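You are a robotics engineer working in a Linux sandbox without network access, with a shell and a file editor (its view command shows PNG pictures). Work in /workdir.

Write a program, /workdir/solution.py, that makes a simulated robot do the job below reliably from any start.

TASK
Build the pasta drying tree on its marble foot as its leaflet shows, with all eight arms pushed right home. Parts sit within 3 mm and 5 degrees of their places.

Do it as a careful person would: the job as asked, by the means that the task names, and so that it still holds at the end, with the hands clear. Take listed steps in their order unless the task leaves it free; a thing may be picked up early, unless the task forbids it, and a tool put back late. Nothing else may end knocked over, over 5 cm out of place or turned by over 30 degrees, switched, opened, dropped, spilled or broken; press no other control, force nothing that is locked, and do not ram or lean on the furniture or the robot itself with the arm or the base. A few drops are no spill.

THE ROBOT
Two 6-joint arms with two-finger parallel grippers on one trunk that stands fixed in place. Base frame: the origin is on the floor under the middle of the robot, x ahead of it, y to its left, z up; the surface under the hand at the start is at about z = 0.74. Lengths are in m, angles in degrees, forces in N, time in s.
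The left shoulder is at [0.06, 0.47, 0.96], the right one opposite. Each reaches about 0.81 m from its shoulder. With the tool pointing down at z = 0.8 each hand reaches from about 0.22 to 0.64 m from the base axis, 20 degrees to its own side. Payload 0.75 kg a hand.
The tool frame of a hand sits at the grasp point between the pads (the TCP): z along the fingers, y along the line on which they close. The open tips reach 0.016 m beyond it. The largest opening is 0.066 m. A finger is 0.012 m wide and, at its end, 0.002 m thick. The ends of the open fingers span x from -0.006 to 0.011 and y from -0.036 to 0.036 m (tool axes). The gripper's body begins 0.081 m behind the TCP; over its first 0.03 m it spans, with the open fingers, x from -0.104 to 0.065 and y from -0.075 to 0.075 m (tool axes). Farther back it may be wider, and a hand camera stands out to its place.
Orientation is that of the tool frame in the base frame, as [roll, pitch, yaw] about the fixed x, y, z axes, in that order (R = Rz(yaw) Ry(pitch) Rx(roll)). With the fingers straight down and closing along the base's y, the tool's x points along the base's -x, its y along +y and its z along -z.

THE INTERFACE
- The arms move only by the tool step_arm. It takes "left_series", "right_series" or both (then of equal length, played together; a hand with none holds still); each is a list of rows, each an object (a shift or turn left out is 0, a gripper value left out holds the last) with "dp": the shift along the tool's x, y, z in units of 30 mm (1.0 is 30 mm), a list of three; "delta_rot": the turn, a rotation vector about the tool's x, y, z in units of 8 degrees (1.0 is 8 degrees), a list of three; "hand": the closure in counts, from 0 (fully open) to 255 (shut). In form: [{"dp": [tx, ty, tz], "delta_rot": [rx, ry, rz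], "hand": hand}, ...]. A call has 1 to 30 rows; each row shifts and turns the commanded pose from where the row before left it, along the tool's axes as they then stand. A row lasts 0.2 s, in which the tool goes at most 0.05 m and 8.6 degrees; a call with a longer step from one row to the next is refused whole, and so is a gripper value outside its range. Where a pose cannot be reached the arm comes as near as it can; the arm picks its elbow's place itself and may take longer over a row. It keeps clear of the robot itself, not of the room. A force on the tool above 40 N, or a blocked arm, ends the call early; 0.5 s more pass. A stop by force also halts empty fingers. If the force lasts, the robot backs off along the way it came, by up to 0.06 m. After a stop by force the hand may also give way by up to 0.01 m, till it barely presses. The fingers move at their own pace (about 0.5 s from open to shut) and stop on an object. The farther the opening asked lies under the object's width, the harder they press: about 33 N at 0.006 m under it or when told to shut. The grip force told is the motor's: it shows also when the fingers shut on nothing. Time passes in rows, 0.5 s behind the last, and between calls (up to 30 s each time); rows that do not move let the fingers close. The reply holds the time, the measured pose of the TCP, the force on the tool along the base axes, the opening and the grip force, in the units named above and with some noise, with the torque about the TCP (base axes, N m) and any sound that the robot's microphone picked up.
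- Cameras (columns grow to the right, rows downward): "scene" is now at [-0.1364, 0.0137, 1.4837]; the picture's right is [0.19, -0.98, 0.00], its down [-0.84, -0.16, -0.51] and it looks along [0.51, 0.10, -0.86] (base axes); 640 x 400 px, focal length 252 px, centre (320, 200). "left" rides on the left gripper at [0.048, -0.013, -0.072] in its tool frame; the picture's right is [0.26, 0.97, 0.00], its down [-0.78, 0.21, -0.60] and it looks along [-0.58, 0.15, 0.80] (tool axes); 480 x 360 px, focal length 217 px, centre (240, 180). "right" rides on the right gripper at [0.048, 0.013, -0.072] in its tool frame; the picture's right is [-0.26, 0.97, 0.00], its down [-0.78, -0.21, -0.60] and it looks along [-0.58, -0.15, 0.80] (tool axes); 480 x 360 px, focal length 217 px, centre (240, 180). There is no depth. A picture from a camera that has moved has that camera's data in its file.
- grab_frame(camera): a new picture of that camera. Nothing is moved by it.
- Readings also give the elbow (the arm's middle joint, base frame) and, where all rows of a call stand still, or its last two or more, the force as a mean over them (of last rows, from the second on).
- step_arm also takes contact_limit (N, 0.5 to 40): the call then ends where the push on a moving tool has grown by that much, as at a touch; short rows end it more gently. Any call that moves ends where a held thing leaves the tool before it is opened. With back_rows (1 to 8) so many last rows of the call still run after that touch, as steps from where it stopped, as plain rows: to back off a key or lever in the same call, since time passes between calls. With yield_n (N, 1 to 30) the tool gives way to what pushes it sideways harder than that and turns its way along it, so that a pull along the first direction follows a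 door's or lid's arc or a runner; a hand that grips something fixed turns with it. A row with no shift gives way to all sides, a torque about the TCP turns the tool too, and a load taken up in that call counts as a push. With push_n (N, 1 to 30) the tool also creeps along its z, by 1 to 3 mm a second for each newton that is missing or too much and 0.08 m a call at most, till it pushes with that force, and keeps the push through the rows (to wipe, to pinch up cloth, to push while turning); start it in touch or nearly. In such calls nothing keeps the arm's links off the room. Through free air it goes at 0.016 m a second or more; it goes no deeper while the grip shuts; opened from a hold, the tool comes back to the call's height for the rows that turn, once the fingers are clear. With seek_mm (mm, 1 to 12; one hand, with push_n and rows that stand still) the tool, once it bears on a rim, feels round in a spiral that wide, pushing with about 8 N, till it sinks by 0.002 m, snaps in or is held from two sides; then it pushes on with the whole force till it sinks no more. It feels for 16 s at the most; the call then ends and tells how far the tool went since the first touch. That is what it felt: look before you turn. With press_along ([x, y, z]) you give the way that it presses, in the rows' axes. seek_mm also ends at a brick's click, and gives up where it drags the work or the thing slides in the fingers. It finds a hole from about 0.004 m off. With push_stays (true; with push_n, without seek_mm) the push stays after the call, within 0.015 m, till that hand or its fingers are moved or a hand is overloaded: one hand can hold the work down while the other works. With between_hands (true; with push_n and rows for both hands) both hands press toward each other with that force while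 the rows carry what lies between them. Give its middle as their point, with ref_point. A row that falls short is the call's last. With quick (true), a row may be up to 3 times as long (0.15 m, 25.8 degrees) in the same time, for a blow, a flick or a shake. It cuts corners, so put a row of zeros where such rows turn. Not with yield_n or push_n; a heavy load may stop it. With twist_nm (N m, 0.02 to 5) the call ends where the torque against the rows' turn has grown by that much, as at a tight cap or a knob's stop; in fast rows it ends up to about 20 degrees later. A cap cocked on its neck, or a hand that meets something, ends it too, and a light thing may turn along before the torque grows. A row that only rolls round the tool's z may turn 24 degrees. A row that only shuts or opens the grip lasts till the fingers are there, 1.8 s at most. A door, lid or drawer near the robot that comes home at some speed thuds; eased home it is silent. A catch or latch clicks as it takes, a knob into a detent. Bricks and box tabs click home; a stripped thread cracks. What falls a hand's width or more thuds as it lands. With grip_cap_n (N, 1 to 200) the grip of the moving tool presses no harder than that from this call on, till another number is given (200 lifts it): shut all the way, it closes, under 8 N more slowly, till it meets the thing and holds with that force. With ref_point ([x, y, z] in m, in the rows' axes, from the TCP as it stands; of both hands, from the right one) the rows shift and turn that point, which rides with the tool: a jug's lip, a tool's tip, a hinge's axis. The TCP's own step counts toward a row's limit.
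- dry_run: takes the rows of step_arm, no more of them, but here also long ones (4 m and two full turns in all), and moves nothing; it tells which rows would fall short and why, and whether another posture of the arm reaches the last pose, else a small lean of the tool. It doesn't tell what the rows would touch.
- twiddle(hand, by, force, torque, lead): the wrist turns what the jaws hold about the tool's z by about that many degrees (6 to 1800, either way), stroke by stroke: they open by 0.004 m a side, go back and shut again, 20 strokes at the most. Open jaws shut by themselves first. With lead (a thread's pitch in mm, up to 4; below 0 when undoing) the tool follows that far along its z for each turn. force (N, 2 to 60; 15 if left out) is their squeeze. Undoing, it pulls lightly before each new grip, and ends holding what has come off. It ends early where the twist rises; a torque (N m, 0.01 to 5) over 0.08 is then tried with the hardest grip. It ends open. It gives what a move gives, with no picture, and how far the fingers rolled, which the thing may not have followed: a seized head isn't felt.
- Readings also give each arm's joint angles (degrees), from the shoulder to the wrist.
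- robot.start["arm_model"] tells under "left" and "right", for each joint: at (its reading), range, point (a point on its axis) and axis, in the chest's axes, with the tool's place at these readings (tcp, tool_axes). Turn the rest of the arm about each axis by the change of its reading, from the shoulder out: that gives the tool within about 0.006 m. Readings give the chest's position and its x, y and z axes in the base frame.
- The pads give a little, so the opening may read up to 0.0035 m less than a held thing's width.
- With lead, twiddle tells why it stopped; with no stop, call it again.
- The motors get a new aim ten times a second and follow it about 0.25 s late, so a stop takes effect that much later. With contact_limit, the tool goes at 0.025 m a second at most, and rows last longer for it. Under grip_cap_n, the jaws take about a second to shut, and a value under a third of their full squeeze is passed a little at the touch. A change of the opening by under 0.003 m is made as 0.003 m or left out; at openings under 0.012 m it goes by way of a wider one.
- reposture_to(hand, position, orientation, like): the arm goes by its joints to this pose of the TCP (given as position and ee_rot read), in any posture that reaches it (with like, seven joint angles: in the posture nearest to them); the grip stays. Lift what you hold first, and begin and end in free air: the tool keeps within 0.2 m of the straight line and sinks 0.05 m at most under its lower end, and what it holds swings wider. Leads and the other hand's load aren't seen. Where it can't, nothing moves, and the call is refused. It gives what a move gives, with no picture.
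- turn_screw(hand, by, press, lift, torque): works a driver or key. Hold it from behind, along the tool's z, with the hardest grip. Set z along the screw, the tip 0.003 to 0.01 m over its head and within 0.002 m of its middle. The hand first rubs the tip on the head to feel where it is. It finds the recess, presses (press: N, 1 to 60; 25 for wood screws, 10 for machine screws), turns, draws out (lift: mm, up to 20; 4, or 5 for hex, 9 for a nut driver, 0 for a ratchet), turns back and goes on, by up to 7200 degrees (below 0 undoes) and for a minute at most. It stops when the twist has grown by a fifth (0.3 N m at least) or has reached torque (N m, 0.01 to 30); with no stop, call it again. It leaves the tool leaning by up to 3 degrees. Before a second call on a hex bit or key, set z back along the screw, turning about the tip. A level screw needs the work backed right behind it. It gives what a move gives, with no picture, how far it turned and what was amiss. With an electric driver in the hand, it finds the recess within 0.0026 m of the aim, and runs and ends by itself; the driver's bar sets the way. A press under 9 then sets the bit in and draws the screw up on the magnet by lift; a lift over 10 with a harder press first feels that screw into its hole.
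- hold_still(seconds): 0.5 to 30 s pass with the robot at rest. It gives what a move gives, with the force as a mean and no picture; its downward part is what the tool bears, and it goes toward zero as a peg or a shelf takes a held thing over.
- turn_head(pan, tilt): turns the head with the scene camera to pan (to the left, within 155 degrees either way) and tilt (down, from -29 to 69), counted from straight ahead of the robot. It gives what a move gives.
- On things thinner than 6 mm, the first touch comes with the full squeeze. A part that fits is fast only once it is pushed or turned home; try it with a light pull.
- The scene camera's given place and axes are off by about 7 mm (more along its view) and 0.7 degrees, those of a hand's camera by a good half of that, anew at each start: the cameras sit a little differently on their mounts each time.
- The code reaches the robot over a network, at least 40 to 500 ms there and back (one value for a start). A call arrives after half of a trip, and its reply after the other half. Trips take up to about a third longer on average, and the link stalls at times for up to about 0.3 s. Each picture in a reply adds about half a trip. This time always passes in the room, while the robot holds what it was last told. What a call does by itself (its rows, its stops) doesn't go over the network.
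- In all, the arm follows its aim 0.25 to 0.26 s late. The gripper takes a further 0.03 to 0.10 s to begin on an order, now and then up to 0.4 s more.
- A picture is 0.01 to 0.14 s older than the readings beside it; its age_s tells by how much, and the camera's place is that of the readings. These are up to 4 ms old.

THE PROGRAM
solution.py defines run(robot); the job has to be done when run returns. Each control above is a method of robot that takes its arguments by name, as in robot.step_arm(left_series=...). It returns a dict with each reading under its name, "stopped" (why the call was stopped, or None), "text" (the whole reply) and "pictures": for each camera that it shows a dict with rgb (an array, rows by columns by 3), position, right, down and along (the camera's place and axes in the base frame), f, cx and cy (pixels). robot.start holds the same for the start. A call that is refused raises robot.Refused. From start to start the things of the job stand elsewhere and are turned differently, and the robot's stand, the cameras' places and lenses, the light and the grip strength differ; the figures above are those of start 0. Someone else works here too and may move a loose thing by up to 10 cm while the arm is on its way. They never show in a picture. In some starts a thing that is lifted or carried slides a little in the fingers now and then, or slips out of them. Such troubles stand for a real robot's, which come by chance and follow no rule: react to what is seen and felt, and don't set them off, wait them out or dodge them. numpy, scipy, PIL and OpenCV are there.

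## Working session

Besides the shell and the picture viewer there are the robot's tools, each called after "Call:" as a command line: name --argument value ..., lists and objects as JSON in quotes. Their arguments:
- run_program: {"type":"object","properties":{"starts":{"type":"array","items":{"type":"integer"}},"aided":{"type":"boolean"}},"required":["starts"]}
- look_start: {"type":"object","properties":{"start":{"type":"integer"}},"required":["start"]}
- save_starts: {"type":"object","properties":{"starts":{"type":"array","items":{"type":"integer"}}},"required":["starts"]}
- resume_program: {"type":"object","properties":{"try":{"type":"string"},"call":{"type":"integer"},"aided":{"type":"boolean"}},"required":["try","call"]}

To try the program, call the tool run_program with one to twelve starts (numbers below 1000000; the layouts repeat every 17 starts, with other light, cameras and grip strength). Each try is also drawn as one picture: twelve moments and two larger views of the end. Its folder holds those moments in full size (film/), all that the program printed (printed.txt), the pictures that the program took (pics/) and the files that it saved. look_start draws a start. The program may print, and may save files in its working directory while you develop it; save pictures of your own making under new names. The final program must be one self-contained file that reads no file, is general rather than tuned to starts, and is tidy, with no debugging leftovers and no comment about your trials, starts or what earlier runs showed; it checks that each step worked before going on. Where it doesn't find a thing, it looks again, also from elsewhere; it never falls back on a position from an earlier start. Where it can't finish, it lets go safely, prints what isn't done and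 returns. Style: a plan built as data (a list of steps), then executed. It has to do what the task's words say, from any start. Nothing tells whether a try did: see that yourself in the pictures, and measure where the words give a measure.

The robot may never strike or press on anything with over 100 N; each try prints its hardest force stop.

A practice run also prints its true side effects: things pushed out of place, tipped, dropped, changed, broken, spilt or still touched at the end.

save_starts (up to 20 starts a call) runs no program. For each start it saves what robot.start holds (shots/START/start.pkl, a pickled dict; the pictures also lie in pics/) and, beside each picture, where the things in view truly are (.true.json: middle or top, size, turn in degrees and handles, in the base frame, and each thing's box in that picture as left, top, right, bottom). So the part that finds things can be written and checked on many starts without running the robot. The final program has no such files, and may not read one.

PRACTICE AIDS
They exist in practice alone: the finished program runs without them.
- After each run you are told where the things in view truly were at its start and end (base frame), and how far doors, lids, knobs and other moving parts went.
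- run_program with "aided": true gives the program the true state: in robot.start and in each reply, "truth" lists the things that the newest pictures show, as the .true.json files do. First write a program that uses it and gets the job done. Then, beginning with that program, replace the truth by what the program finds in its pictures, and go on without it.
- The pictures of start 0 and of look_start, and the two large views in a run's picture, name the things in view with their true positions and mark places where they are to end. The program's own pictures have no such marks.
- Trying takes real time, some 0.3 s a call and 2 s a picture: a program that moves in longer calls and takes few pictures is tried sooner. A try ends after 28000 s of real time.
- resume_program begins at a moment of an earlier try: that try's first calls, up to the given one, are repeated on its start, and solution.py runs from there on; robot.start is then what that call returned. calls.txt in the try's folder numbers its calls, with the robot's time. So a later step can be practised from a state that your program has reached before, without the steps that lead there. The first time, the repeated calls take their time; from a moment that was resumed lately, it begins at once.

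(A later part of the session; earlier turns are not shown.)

```bash
cd /workdir; sed -n '/done: bring the foot/,/done: put the column/p' runs/020_start5/log.txt | grep -v "settle\|push\|track arm" | cut -c1-200 | head -70; echo; sed -n '/done: square up the tree under the teal/,$p' runs/020_start0/log.txt | cut -c1-200
```

```text
[60 131s] ## done: bring the foot within reach
[62 136s]  pic 18 left
[62 136s]      track teal hub OK 0.92/274 [-0.2  0.4 -0.5  0.2  0.1 -0.1]
[62 136s]      untwist teal hub 0.0 yaw -26.4
[64 138s]  pic 19 left
[64 138s]      track teal hub OK 0.89/274 [ 0.1 -0.2 -0.1  0.  -0.  -0. ]
[64 138s]      untwist teal hub 0.0 yaw -26.4
[68 145s]   GRASPED left teal hub w 55.4 tilt 25 [-1.4  0.   0.6  0.  -0.1  0. ] q [-25.  33. 106. -40.  32.  81.]
[69 147s]   SET DOWN teal hub [470. 240. 740.]
[72 157s]  pic 20 left
[72 157s]      track teal hub OK 0.90/219 0.90/219 [-0.   0.2  0.3  0.3  0.1 -0.2]
[78 167s]  pic 21 left
[78 167s]      track teal hub OK 0.92/270 [-0.  -1.  -0.2 -0.1  0.2 -0. ]
[78 167s]      untwist teal hub 0.0 yaw 89.7
[78 167s] ## trouble (put the column on the foot): the column could not be taken as it lay
[82 181s]  pic 22 right
[82 181s]      track column OK 0.99/226 [ 0.9 -1.7 -0.2  0.  -0.2 -0.2]
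[84 183s]  pic 23 right
[84 183s]      track column OK 0.93/180 [ 0.  -0.2  0.4  0.   0.1  0.1]
[90 193s]   GRASPED right column w 33.1 tilt 45 [ 1.4 -0.   0.  -0.  -0.   0.1] q [ 47.  56.  58. -36.  30.  54.]
[91 195s]   SET DOWN column [290. 200. 740.]
[93 200s]  pic 24 right
[93 200s]      track column OK 0.95/118 0.95/118 [-0.   0.3  0.7 -0.2  0.2  0.1]
[100 211s]  pic 25 right
[100 211s]      track column OK 0.96/192 [ 0.1 -0.1  0.4 -0.1  0.2 -0.5]
[100 211s] ## trouble (put the column on the foot): the column could not be taken as it lay
[104 225s]  pic 26 left
[104 225s]      track column OK 0.90/245 [-2.1 -3.   1.  -0.5 -0.1  1. ]
[106 228s]  pic 27 left
[106 228s]      track column OK 0.91/230 [-0.  -0.2  0.   0.1 -0.1  0.2]
[110 235s]   GRASPED left column w 33.1 tilt 35 [-1.  -0.1 -0.6 -0.3 -0.1  0.2] q [-28.  21. 123. -51.  51. 132.]
[113 241s]  pic 28 left
[113 241s]      track column OK 0.98/125 0.93/127 [-0.4  0.4  0.1  0.5  0.7 -0.6]
[113 241s]      track foot OK 0.93/29 [ 0.2 -1.1  0.9 -0.3 -0.1  0. ]
[116 245s]  pic 29 left
[116 245s]      track column OK 0.94/127 0.94/128 [-0.1  0.2 -0.1  0.1  0.  -0.3]
[116 245s]      track foot OK 0.97/32 [0.1 0.4 0.1 0.1 0.  0. ]
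[121 257s]    rock left [-1.   2.6 -1.3  0.3  0.4 -0.2] F [-13.5  14.9   2.7] other [-0.1 -0.   0.1] dq10 [2 1 1 2 6 0] [-1  1 -1  1  1 -1] off [2.6 1.  7.7]
[124 260s]  pic 30 left
[124 260s]      track column OK 0.92/128 0.93/128 [-0.1  0.   0.1  0.1  0.1  0. ]
[124 260s]      track foot OK 1.00/27 [ 0.1  0.2  0.1  0.1 -0.  -0. ]
[124 260s]   PRESSED column [-0.8 -0.  -0.1 -0.1  0.3  0.2]
[128 265s]  pic 31 left
[128 265s]      track foot OK 1.00/30 [-0.2 -0.1  0.  -0.   0.  -0. ]
[128 265s]      track column OK 0.87/247 [-0.  -0.1  0.1  1.   0.3  0.8]
[128 265s]   PROUD column 0.1 [ 0.   0.   0.1  0.3 -1.   0.8] foot [369, 28, 760] y180 t0 | column [369, 28, 838] y1 t0
[128 265s] ## done: put the column on the foot

[519 1116s] ## done: square up the tree under the teal hub
[522 1126s]  pic 121 left
[522 1126s]      track finial NO 0.09/120 0.21/122 [566.9 350.4 740. ]
[522 1126s]      ident finial OK 0.70/133 [526.3 404.5 740. ]
[522 1126s] ## trouble (put the finial on the teal hub): the finial was not seen where it should be
[525 1138s]  pic 122 left
[525 1138s]      track finial OK 0.79/120 0.84/120 [-1.1 -2.   0.6 -0.2  0.   0.2]
[526 1141s]    settle left 1 [ 3.1  1.9 -0.8 -0.1 -0.5  0.3]
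[527 1141s]  pic 123 left
[527 1141s]      track finial OK 0.77/121 0.80/120 [-0.5 -0.1 -0.2 -0.1 -0.1  0.4]
[530 1147s]    settle left 3 [ 0.9 -0.3  0.1  0.  -0.3 -0. ]
[532 1151s]   GRASPED left finial w 33.1 tilt 35 [ 1.2 -0.1  0.2 -0.1  0.4  0.1] q [  4.  38. 104. -58.  42. 114.]
[536 1162s]  pic 124 left
[536 1162s]      track finial OK 0.82/87 0.85/89 [ 1.  -0.7  1.3 -0.8  0.2 -0.1]
[536 1162s]      track teal hub OK 0.91/116 [-0.8 -0.1 -0.4  0.   0.4 -0.4]
[537 1165s]    settle left 1 [-0.8  0.8  0.3  0.1 -0.2  0.1]
[538 1165s]  pic 125 left
[538 1165s]      track finial OK 0.79/86 0.85/87 [-0.2  0.   0.  -0.1  0.1 -0.2]
[538 1165s]      track teal hub OK 0.93/150 [-0.4  0.  -0.1 -0.   0.1 -0.1]
[542 1173s]    settle left 4 [ 0.7  1.1  0.   0.1 -0.1  0.2]
[543 1174s]    push left [ 0.1 -0.6  1.7 -0.1 -0.3  0. ] F [ 15.5 -22.4   5.2] other [0. 0. 0.] dq10 [-1  0 -1  2 -1 -1] [-1 -1  1  0 -1 -1] off [-0.4 -0.5 10.7]
[544 1176s]    push left [ 1.4  0.5  2.  -0.2 -0.2  0.1] F [  9.  -13.4   6.2] other [0. 0. 0.] dq10 [ 1 -1 -1  0 -1  1] [ 1  0  1  1 -1 -1] off [ 1.2 -0.9  5. ]
[545 1178s]    push left [ 1.4 -1.2  4.5 -0.4 -0.6  0. ] F [ 6.5 -9.1 11.8] other [0.1 0.  0. ] dq10 [ 0 -1 -3  3 -3 -1] [-1  1  1  1 -1 -1] off [-0.1 -1.8  0.5]
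[546 1178s]  pic 126 left
[546 1178s]      track finial OK 0.79/86 0.83/87 [-0.  -0.   0.1 -0.1 -0.1 -0. ]
[546 1178s]      track teal hub OK 0.89/140 [ 0.7 -0.3  0.4 -0.  -0.1  0.1]
[546 1178s]   PRESSED finial [-0.3 -1.1  0.2 -0.8  0.1 -0.1]
[550 1184s]  pic 127 left
[550 1184s]      track teal hub OK 0.95/152 [-0.3 -0.1 -0.2  0.   0.1 -0. ]
[550 1184s]      track finial OK 0.76/107 0.80/122 [ 0.2 -0.4 -1.3  2.   3.4  0.4]
[550 1184s]   PROUD finial 0.7 [-0.2 -0.4 -1.3  3.9  0.3  0.4] foot [439, -3, 760] y-31 t0 | column [439, -4, 838] y-32 t0 | dark hub [439, -4, 921] y148 t0 | spacer [439, -4, 959] y-124 t0 | teal hub
[550 1184s] ## done: put the finial on the teal hub
[551 1190s] ## calls 551 pics 127 cpu 66
```

```bash
cd /workdir; for s in 0 1 5 9; do echo == $s; sed -n '1,/done: bring the foot/p' runs/020_start$s/log.txt | grep -v "settle\|track arm\|ident arm.*OK" | cut -c1-170 | awk '/track/&&/OK/&&!/foot/{next} {print}' | head -60; done
```

```text
== 0
[2 2s]  pic 1 left
[2 2s]   calibrate left True [ 43.1 -14.1 -74.8]
[5 5s]  pic 2 right
[5 5s]   calibrate right True [ 46.1  13.2 -68.7]
[8 9s]  pic 3 scene
[10 14s]  pic 4 left
[10 14s]      ident foot OK 0.95/130 [443.6  31.7 740. ]
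[10 14s]      ident arm 1 NO 0.98/159 [ 509.  -194.6  760. ]
[10 14s]      ident arm 1 NO 0.99/164 [ 543.4 -187.4  759.9]
[10 14s]      ident arm 1 NO 0.77/100 [ 298.6 -209.9  761.3]
[12 20s]  pic 5 left
[12 20s]      ident column OK 0.95/111 [336.6 441.  740. ]
[12 20s]      ident dark hub OK 0.84/309 [478.1 432.4 740. ]
[12 20s]      ident finial OK 0.85/145 [573.9 350.5 740. ]
[12 20s]      ident arm 1 NO 0.71/164 [669.6 480.7 760.2]
[14 24s]  pic 6 left
[14 24s]      ident spacer OK 0.91/213 [459.  299.6 740. ]
[14 24s]      ident teal hub OK 0.84/309 [406.8 196.1 740. ]
[17 36s]  pic 7 right
[17 36s]      track foot OK 0.86/21 [-4.4  1.1 11.4  0.5 -0.6  1. ]
[19 42s]  pic 8 right
[19 42s]      track foot OK 0.78/32 0.84/32 [  1.7 -15.7 -11.3  -1.9   1.8  -3.6]
[19 42s]      ident arm 8 NO 0.99/131 [ 334.3 -231.6  760.7]
[20 42s]  pic 9 right
[20 42s]      track foot OK 0.77/31 0.77/31 [-0.1 -0.5 -0.1  0.1  0.3 -0.2]
[20 42s]      ident arm 8 NO 0.89/143 [ 338.7 -244.   760.8]
[23 55s]  pic 10 left
[23 55s]      ident arm 8 NO 0.82/164 [642.8 478.8 760.7]
[26 62s]  pic 11 right
[26 62s]      ident arm 8 NO 0.85/130 [ 340.1 -250.6  760.7]
[29 70s]  pic 12 left
[31 74s]  pic 13 left
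[33 80s]  pic 14 left
[33 80s]      track foot OK 0.97/131 [-0.2 -0.4 -0.4  0.1 -0.   0.1]
[35 83s]  pic 15 left
[35 83s]      track foot OK 0.89/62 [ 0.2  0.   0.1 -0.  -0.   0.4]
[37 88s]  pic 16 left
[37 88s]      track foot OK 0.97/116 [ 0.9  1.6  0.3  0.2 -0.2 -0. ]
[39 93s]  pic 17 left
[39 93s]      track foot OK 0.94/99 [-1.9 -0.8  0.8 -0.2  0.3 -0.1]
[39 93s]      ident arm 8 NO 0.69/164 [660.6 -91.2 760.9]
[42 103s]  pic 18 right
[42 103s]      track foot OK 0.85/131 [ 1.2  2.2  0.4  0.  -0.8  0. ]
[42 103s]      track foot OK 0.92/131 [  3.4 -20.5   1.9  -0.4  -0.4  -0.4]
[42 103s]   workplace [430.   0. 740.] foot [442.3  28.2 740.1] table [238. 615. 610.]
[42 103s] ## done: find the parts
[42 103s] ## done: make room for the tree
[42 103s]   workplace [430.   0. 740.] foot [442.3  28.2 740.1] table [238. 615. 610.]
[45 110s]  pic 19 right
[45 110s]      track foot OK 1.00/94 [-1.6 -2.2 -2.8 -0.4 -0.7 -0.2]
[45 110s]      untwist foot 2.5 yaw -9.9
[47 113s]  pic 20 right
[47 113s]      track foot OK 1.00/89 [-0.2  0.3 -0.1  0.1 -0.4 -0. ]
[47 113s]      untwist foot 0.9 yaw -9.9
[50 119s]   GRASPED right foot w 16.0 tilt 35 [ 1.2  0.   1.   0.   0.2 -0. ] q [ 47.  48.  76.  36.  31. -59.]
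[57 138s]  pic 21 left
[57 138s]      track foot OK 0.96/100 [ 0.5  5.7 -0.3  0.2 -0.2 -0.6]
[57 138s]      untwist foot 0.8 yaw -10.0
[59 142s]  pic 22 left
[59 142s]      track foot OK 0.95/101 [-0.5 -0.8  0.1 -0.2  0.1  0.1]
== 1
[2 2s]  pic 1 left
[2 2s]   calibrate left True [ 49.1 -13.9 -76.5]
[5 5s]  pic 2 right
[5 5s]   calibrate right True [ 51.8  17.8 -79.1]
[8 8s]  pic 3 scene
[10 13s]  pic 4 right
[10 13s]      ident foot OK 0.95/126 [495.1 -38.5 740. ]
[10 13s]      ident spacer NO 0.64/55 [444.6 167.7 740.4]
[10 13s]      ident arm 1 NO 0.73/142 [ 602.6 -244.   761.3]
[10 13s]      ident arm 1 NO 0.94/104 [ 570.6 -273.4  763. ]
[13 23s]  pic 5 left
[13 23s]      track foot OK 0.89/27 [11.  -2.1  2.6  0.1 -1.1 -0.3]
[13 23s]      ident column OK 0.97/339 [448.1 168.4 740. ]
[13 23s]      ident dark hub OK 0.87/101 [368.2 221.2 740. ]
[13 23s]      ident spacer OK 0.89/148 [504.6 271.8 740. ]
[13 23s]      ident finial OK 0.82/141 [443.9 345.  740. ]
[16 32s]  pic 6 right
[16 32s]      track foot OK 0.84/108 [ 0.8 -1.5  0.5 -0.3 -0.1 -0.4]
[16 32s]      ident teal hub OK 0.74/281 [343.8 -82.6 740. ]
[16 32s]      ident arm 1 NO 0.74/140 [ 529.7 -237.3  761.5]
[16 32s]      ident arm 1 NO 0.84/123 [ 564.6 -233.   761.4]
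[16 32s]      ident arm 1 NO 0.88/104 [ 606.1 -270.3  761. ]
[16 32s]      ident arm 1 NO 0.97/110 [ 501.9 -285.8  761.6]
[16 32s]      ident arm 1 NO 0.75/133 [ 463.6 -267.1  761.7]
[16 32s]      ident arm 2 NO 0.75/100 [ 398.4 -302.8  761.5]
[18 38s]  pic 7 right
[18 38s]      ident arm 8 NO 1.00/141 [ 397.2 -298.1  761.6]
[20 43s]  pic 8 right
[20 43s]      track foot OK 0.92/130 [ 0.8 -1.7 -2.6 -0.2  0.   0.6]
[20 43s]   workplace [460.  30. 740.] foot [493.5 -37.3 740. ] table [275. 650. 645.]
[20 43s] ## done: find the parts
[23 54s]  pic 9 left
[23 54s]      untwist teal hub 0.1 yaw 19.4
[25 56s]  pic 10 left
[25 56s]      untwist teal hub 0.0 yaw 19.3
[31 66s]   GRASPED left teal hub w 55.6 tilt 25 [-1.8  0.  -1.4  0.1 -0.  -0. ] q [-69.  56.  60.  24.  48. -57.]
[32 68s]   SET DOWN teal hub [330. 340. 740.]
[35 79s]  pic 11 left
[38 85s]    push left [ 1.8 -0.3  3.7 -0.1 -0.1  0.8] F [-2.8  0.1 17.6] other [0. 0. 0.] dq10 [  0  -7   0   2   3 -11] [ 1  1  1 -1 -1  1] off 
[42 90s]  pic 12 left
[42 90s]      untwist teal hub 0.0 yaw -59.3
[42 90s] ## done: make room for the tree
[42 90s]   workplace [420. -10. 740.] foot [494.3 -37.1 740. ] table [275. 650. 645.]
[46 103s]  pic 13 right
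[46 103s]      track foot OK 0.89/102 [ 0.4  0.5  0.3  0.  -0.   1.3]
[46 103s]      untwist foot 1.4 yaw -26.5
[48 106s]  pic 14 right
[48 106s]      track foot OK 0.88/102 [ 0.1  0.2 -0.  -0.   0.   0.2]
[48 106s]      untwist foot 1.4 yaw -26.3
[51 111s]   GRASPED right foot w 15.9 tilt 25 [ 0.1 -0.  -0.9 -0.   0.1  0. ] q [ 43.  49.  69.  11.  40. -33.]
[60 134s]  pic 15 left
[60 134s]      track foot OK 0.98/88 [-0.3 -0.5 -0.  -0.2 -0.4 -0.2]
[60 134s]      untwist foot 0.8 yaw -29.1
[62 138s]  pic 16 left
[62 138s]      track foot OK 0.96/103 [-0.4 -0.4  0.1 -0.1  0.1  0.1]
[62 138s]      untwist foot 0.5 yaw -29.0
[62 138s] ## done: bring the foot within reach
== 5
[2 2s]  pic 1 left
[2 2s]   calibrate left True [ 45.9 -10.8 -73.2]
[5 5s]  pic 2 right
[5 5s]   calibrate right True [ 47.1  10.3 -71.3]
[8 9s]  pic 3 scene
[10 14s]  pic 4 left
[10 14s]      ident foot OK 0.95/127 [419.3  -1.9 740. ]
[10 14s]      ident column OK 0.88/331 [565.  -9. 740.]
[10 14s]      ident dark hub NO 0.61/167 [ 309.4 -146.5  740.5]
[10 14s]      ident spacer NO 0.68/96 [ 305.3 -144.7  740.3]
[10 14s]      ident spacer NO 0.68/82 [ 297.2 -166.1  740.2]
[10 14s]      ident arm 1 NO 0.95/161 [ 465.7 -192.5  761.2]
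[10 14s]      ident arm 1 NO 0.93/164 [ 501.  -198.   760.7]
[10 14s]      ident arm 1 NO 0.79/126 [ 292.9 -151.7  761.7]
[10 14s]      ident arm 1 NO 0.72/110 [ 434.9 -144.1  761.2]
[12 18s]  pic 5 left
[12 18s]      ident dark hub OK 0.82/148 [427.  338.8 740. ]
[14 22s]  pic 6 left
[14 22s]      track foot OK 0.91/99 [-15.6 -10.5   1.7  -1.8   1.8  -0.3]
[14 22s]      ident spacer OK 0.88/103 [302.8 192.6 740. ]
[14 22s]      ident teal hub OK 0.84/309 [452.8 209.5 740. ]
[14 22s]      ident finial OK 0.87/142 [299.1 299.  740. ]
[17 35s]  pic 7 right
[17 35s]      track foot OK 0.90/29 [ 6.9  9.1  3.5  1.   0.5 -1.5]
[17 35s]      ident arm 4 NO 1.00/62 [ 437.  -190.7  761.6]
[19 41s]  pic 8 right
[19 41s]      track foot OK 0.87/30 [ 0.3 -3.9  0.   0.2  1.  -1.6]
[19 41s]      ident arm 4 NO 1.00/143 [ 371.7 -186.1  762. ]
[19 41s]      ident arm 6 NO 0.64/164 [ 666.4 -126.1  761.1]
[19 41s]      ident arm 6 NO 1.00/70 [ 337.  -184.1  761.2]
[21 47s]  pic 9 right
[21 47s]      track foot OK 0.93/42 [-0.8 -0.3 -0.3 -0.   0.  -0.5]
[21 47s]      track foot OK 0.93/117 [ 2.   3.6  6.9  0.2 -0.1  0.1]
[21 47s]   workplace [380.  30. 740.] foot [423.9  -4.4 740. ] table [230. 610. 625.]
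[21 47s] ## done: find the parts
[24 59s]  pic 10 left
[26 61s]  pic 11 left
[32 71s]   GRASPED left spacer w 33.1 tilt 25 [-0.1 -0.  -1.4 -0.  -0.  -0. ] q [ -60.   23.  127.   52.   31. -107.]
[33 73s]   SET DOWN spacer [370. 260. 740.]
[35 76s]  pic 12 left
[37 80s]    push left [-0.9  0.5  2.9  0.2 -0.   0.2] F [-2.6  0.3 12.7] other [0. 0. 0.] dq10 [-1 -4  1 -1  6  0] [ 1  1  1  1 -1 -1] off 
[41 85s]  pic 13 left
[41 85s] ## done: make room for the tree
[41 85s]   workplace [370.  30. 740.] foot [424.   -4.5 740. ] table [230. 610. 625.]
[46 100s]  pic 14 right
[46 100s]      track foot OK 1.00/97 [-3.3  1.5  0.9  0.5  0.3 -0.9]
[46 100s]      untwist foot 2.6 yaw -1.3
[48 103s]  pic 15 right
[48 103s]      track foot OK 1.00/91 [-0.1  0.   0.3  0.  -0.  -0.3]
[48 103s]      untwist foot 1.0 yaw -1.5
[51 108s]   GRASPED right foot w 15.9 tilt 35 [ 0.4 -0.  -0.7 -0.   0.3  0. ] q [ 43.  46.  80.  46.  38. -76.]
[58 127s]  pic 16 left
[58 127s]      track foot OK 0.97/100 [-0.8 -3.  -0.5 -0.1 -0.3  0.3]
[58 127s]      untwist foot 1.0 yaw -0.4
[60 131s]  pic 17 left
[60 131s]      track foot OK 0.94/85 [-0.9 -0.9  0.  -0.2  0.2 -0. ]
[60 131s]      untwist foot 0.2 yaw -0.5
[60 131s] ## done: bring the foot within reach
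== 9
[2 2s]  pic 1 left
[2 2s]   calibrate left True [ 40.9 -12.3 -69.5]
[5 5s]  pic 2 right
[5 5s]   calibrate right True [ 39.6  17.3 -67.5]
[8 8s]  pic 3 scene
[10 12s]  pic 4 right
[10 12s]      ident foot OK 0.94/122 [ 531.1 -201.   740. ]
[10 12s]      ident arm 1 NO 0.62/130 [ 578.8 -416.6  761.8]
[10 12s]      ident arm 2 NO 0.87/105 [ 610.8 -424.5  761.9]
[10 12s]      ident arm 2 NO 0.83/116 [ 506.9 -406.7  762.2]
[10 12s]      ident arm 2 NO 0.88/106 [ 472.9 -405.4  762.5]
[12 16s]  pic 5 right
[12 16s]      track foot OK 0.99/96 [-0.5  1.6 -0.4  0.4 -0.4 -0.5]
[12 16s]      ident column OK 0.86/326 [538.7 -39.  740. ]
[12 16s]      ident dark hub OK 0.70/231 [576.   96.8 740. ]
[15 25s]  pic 6 left
[15 25s]      ident spacer OK 0.90/165 [428.6 265.8 740. ]
[15 25s]      ident finial OK 0.82/144 [634.6 298.1 740. ]
[15 25s]      ident arm 2 NO 0.77/155 [686.5 324.1 760.4]
[17 29s]  pic 7 left
[17 29s]      track foot OK 0.91/23 [ 1.  -1.2  3.1 -0.4 -0.1  0.5]
[17 29s]      ident teal hub OK 0.81/281 [460.  117.5 740. ]
[20 41s]  pic 8 right
[20 41s]      track foot OK 0.94/17 [ 0.6 -0.6 -0.2 -0.1 -0.  -0.1]
[20 41s]      ident arm 7 NO 0.88/147 [ 400.  -407.   761.6]
[20 41s]      ident arm 7 NO 1.00/129 [ 364.9 -406.   762.1]
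[20 41s]      ident arm 7 NO 0.70/101 [ 541.3 -458.   761.2]
[22 49s]  pic 9 right
[22 49s]      track foot OK 0.86/125 [-8.7 -2.5 -8.8  0.2  0.5 -0.4]
[22 49s]   workplace [420. -10. 740.] foot [ 527.9 -198.9  740. ] table [325. 705. 700.]
[22 49s] ## done: find the parts
[25 60s]  pic 10 left
[27 62s]  pic 11 left
[33 71s]   GRASPED left column w 33.3 tilt 55 [ 1.2  0.   0.2  0.   0.1 -0.1] q [-37.  64.  47. -60.  43.  87.]
[34 73s]   SET DOWN column [530. 220. 740.]
[36 78s]  pic 12 left
[39 84s]    push left [ 2.6 -1.8  4.6 -0.1  0.   0.4] F [-14.6   1.6   8.5] other [0. 0. 0.] dq10 [-1 -3 -4 -1  0 -9] [ 1  1 -1 -1 -1  1] off 
[43 88s]  pic 13 left
[46 97s]  pic 14 left
[46 97s]      untwist teal hub 0.2 yaw 17.2
[48 99s]  pic 15 left
[48 99s]      untwist teal hub 0.1 yaw 17.2
[51 104s]   GRASPED left teal hub w 55.4 tilt 15 [ 1.6 -0.  -0.3 -0.1 -0.1  0. ] q [-44.  42.  85.   8.  39. -18.]
[52 106s]   SET DOWN teal hub [390. 220. 740.]
[54 110s]  pic 16 left
[57 116s]    push left [ 1.6 -0.6  4.   0.  -0.3 -0.1] F [-0.6  1.6 13.7] other [-0.  -0.   0.1] dq10 [ 0 -4 -2  1  5  0] [-1  1  1  1 -1 -1] off 
[61 120s]  pic 17 left
[61 120s]      untwist teal hub 0.0 yaw 60.0
[61 120s] ## done: make room for the tree
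[61 120s]   workplace [420. -10. 740.] foot [ 528.  -198.7  740. ] table [325. 705. 700.]
[65 131s]  pic 18 right
[65 131s]      track foot OK 0.94/101 [-0.9 -1.1 -0.8  0.1 -0.1 -0.4]
[65 131s]      untwist foot 0.4 yaw -23.2
[67 133s]  pic 19 right
[67 133s]      track foot OK 0.86/94 [ 1.1  0.7  0.3  0.2 -0.2 -0.1]
[67 133s]      untwist foot 1.1 yaw -23.6
[71 140s]   GRASPED right foot w 15.8 tilt 25 [ 0.3 -0.  -0.8 -0.  -0.1 -0. ] q [ 24.  39.  89.  27.  36. -64.]
[81 168s]  pic 20 left
[81 168s]      track foot OK 0.99/85 [-7.3 -8.8  0.3 -0.2 -0.1  1.2]
[81 168s]      untwist foot 0.6 yaw -42.1
```

```bash
cd /workdir; grep -n "ident arm\|pic " runs/020_start0/log.txt | sed -n '1,45p' | cut -c1-120; python -c "
import cv2,numpy as np
def im(s,n): return cv2.resize(cv2.imread('runs/020_start%d/fit%03d.jpg'%(s,n)),None,fx=0.67,fy=0.67,interpolation=cv2.INTER_AREA)
a=[np.hstack([im(0,n) for n in r]) for r in ((4,7,8),(9,11,17))]
cv2.imwrite('/tmp/m.png',np.vstack(a))"
```

```text
1:[2 2s]  pic 1 left
3:[5 5s]  pic 2 right
5:[8 9s]  pic 3 scene
6:[10 14s]  pic 4 left
8:[10 14s]      ident arm 1 NO 0.98/159 [ 509.  -194.6  760. ]
9:[10 14s]      ident arm 1 NO 0.99/164 [ 543.4 -187.4  759.9]
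10:[10 14s]      ident arm 1 NO 0.77/100 [ 298.6 -209.9  761.3]
11:[12 20s]  pic 5 left
15:[12 20s]      ident arm 1 NO 0.71/164 [669.6 480.7 760.2]
16:[14 24s]  pic 6 left
21:[17 36s]  pic 7 right
23:[17 36s]      ident arm 1 OK 0.98/164 [ 463.7 -218.2  761. ]
24:[17 36s]      ident arm 2 OK 0.92/162 [ 530.3 -207.2  761. ]
25:[17 36s]      ident arm 3 OK 0.92/164 [ 496.2 -207.5  761. ]
26:[19 42s]  pic 8 right
31:[19 42s]      ident arm 4 OK 0.94/164 [ 437.1 -213.6  761. ]
32:[19 42s]      ident arm 5 OK 0.98/162 [ 302.4 -244.7  761. ]
33:[19 42s]      ident arm 6 OK 0.97/154 [ 368.4 -225.9  761. ]
34:[19 42s]      ident arm 7 OK 0.88/164 [ 402.9 -222.6  761. ]
35:[19 42s]      ident arm 8 NO 0.99/131 [ 334.3 -231.6  760.7]
36:[20 42s]  pic 9 right
45:[20 42s]      ident arm 8 NO 0.89/143 [ 338.7 -244.   760.8]
46:[23 55s]  pic 10 left
50:[23 55s]      ident arm 8 NO 0.82/164 [642.8 478.8 760.7]
51:[26 62s]  pic 11 right
59:[26 62s]      ident arm 8 NO 0.85/130 [ 340.1 -250.6  760.7]
60:[29 70s]  pic 12 left
66:[31 74s]  pic 13 left
71:[33 80s]  pic 14 left
84:[35 83s]  pic 15 left
90:[37 88s]  pic 16 left
99:[39 93s]  pic 17 left
104:[39 93s]      ident arm 8 NO 0.69/164 [660.6 -91.2 760.9]
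105:[42 103s]  pic 18 right
116:[42 103s]      ident arm 8 OK 0.97/164 [ 336.7 -230.4  761. ]
122:[45 110s]  pic 19 right
126:[47 113s]  pic 20 right
131:[57 138s]  pic 21 left
134:[59 142s]  pic 22 left
138:[61 149s]  pic 23 left
141:[63 152s]  pic 24 left
145:[71 174s]  pic 25 left
149:[73 177s]  pic 26 left
156:[79 186s]  pic 27 left
160:[83 192s]  pic 28 left
```

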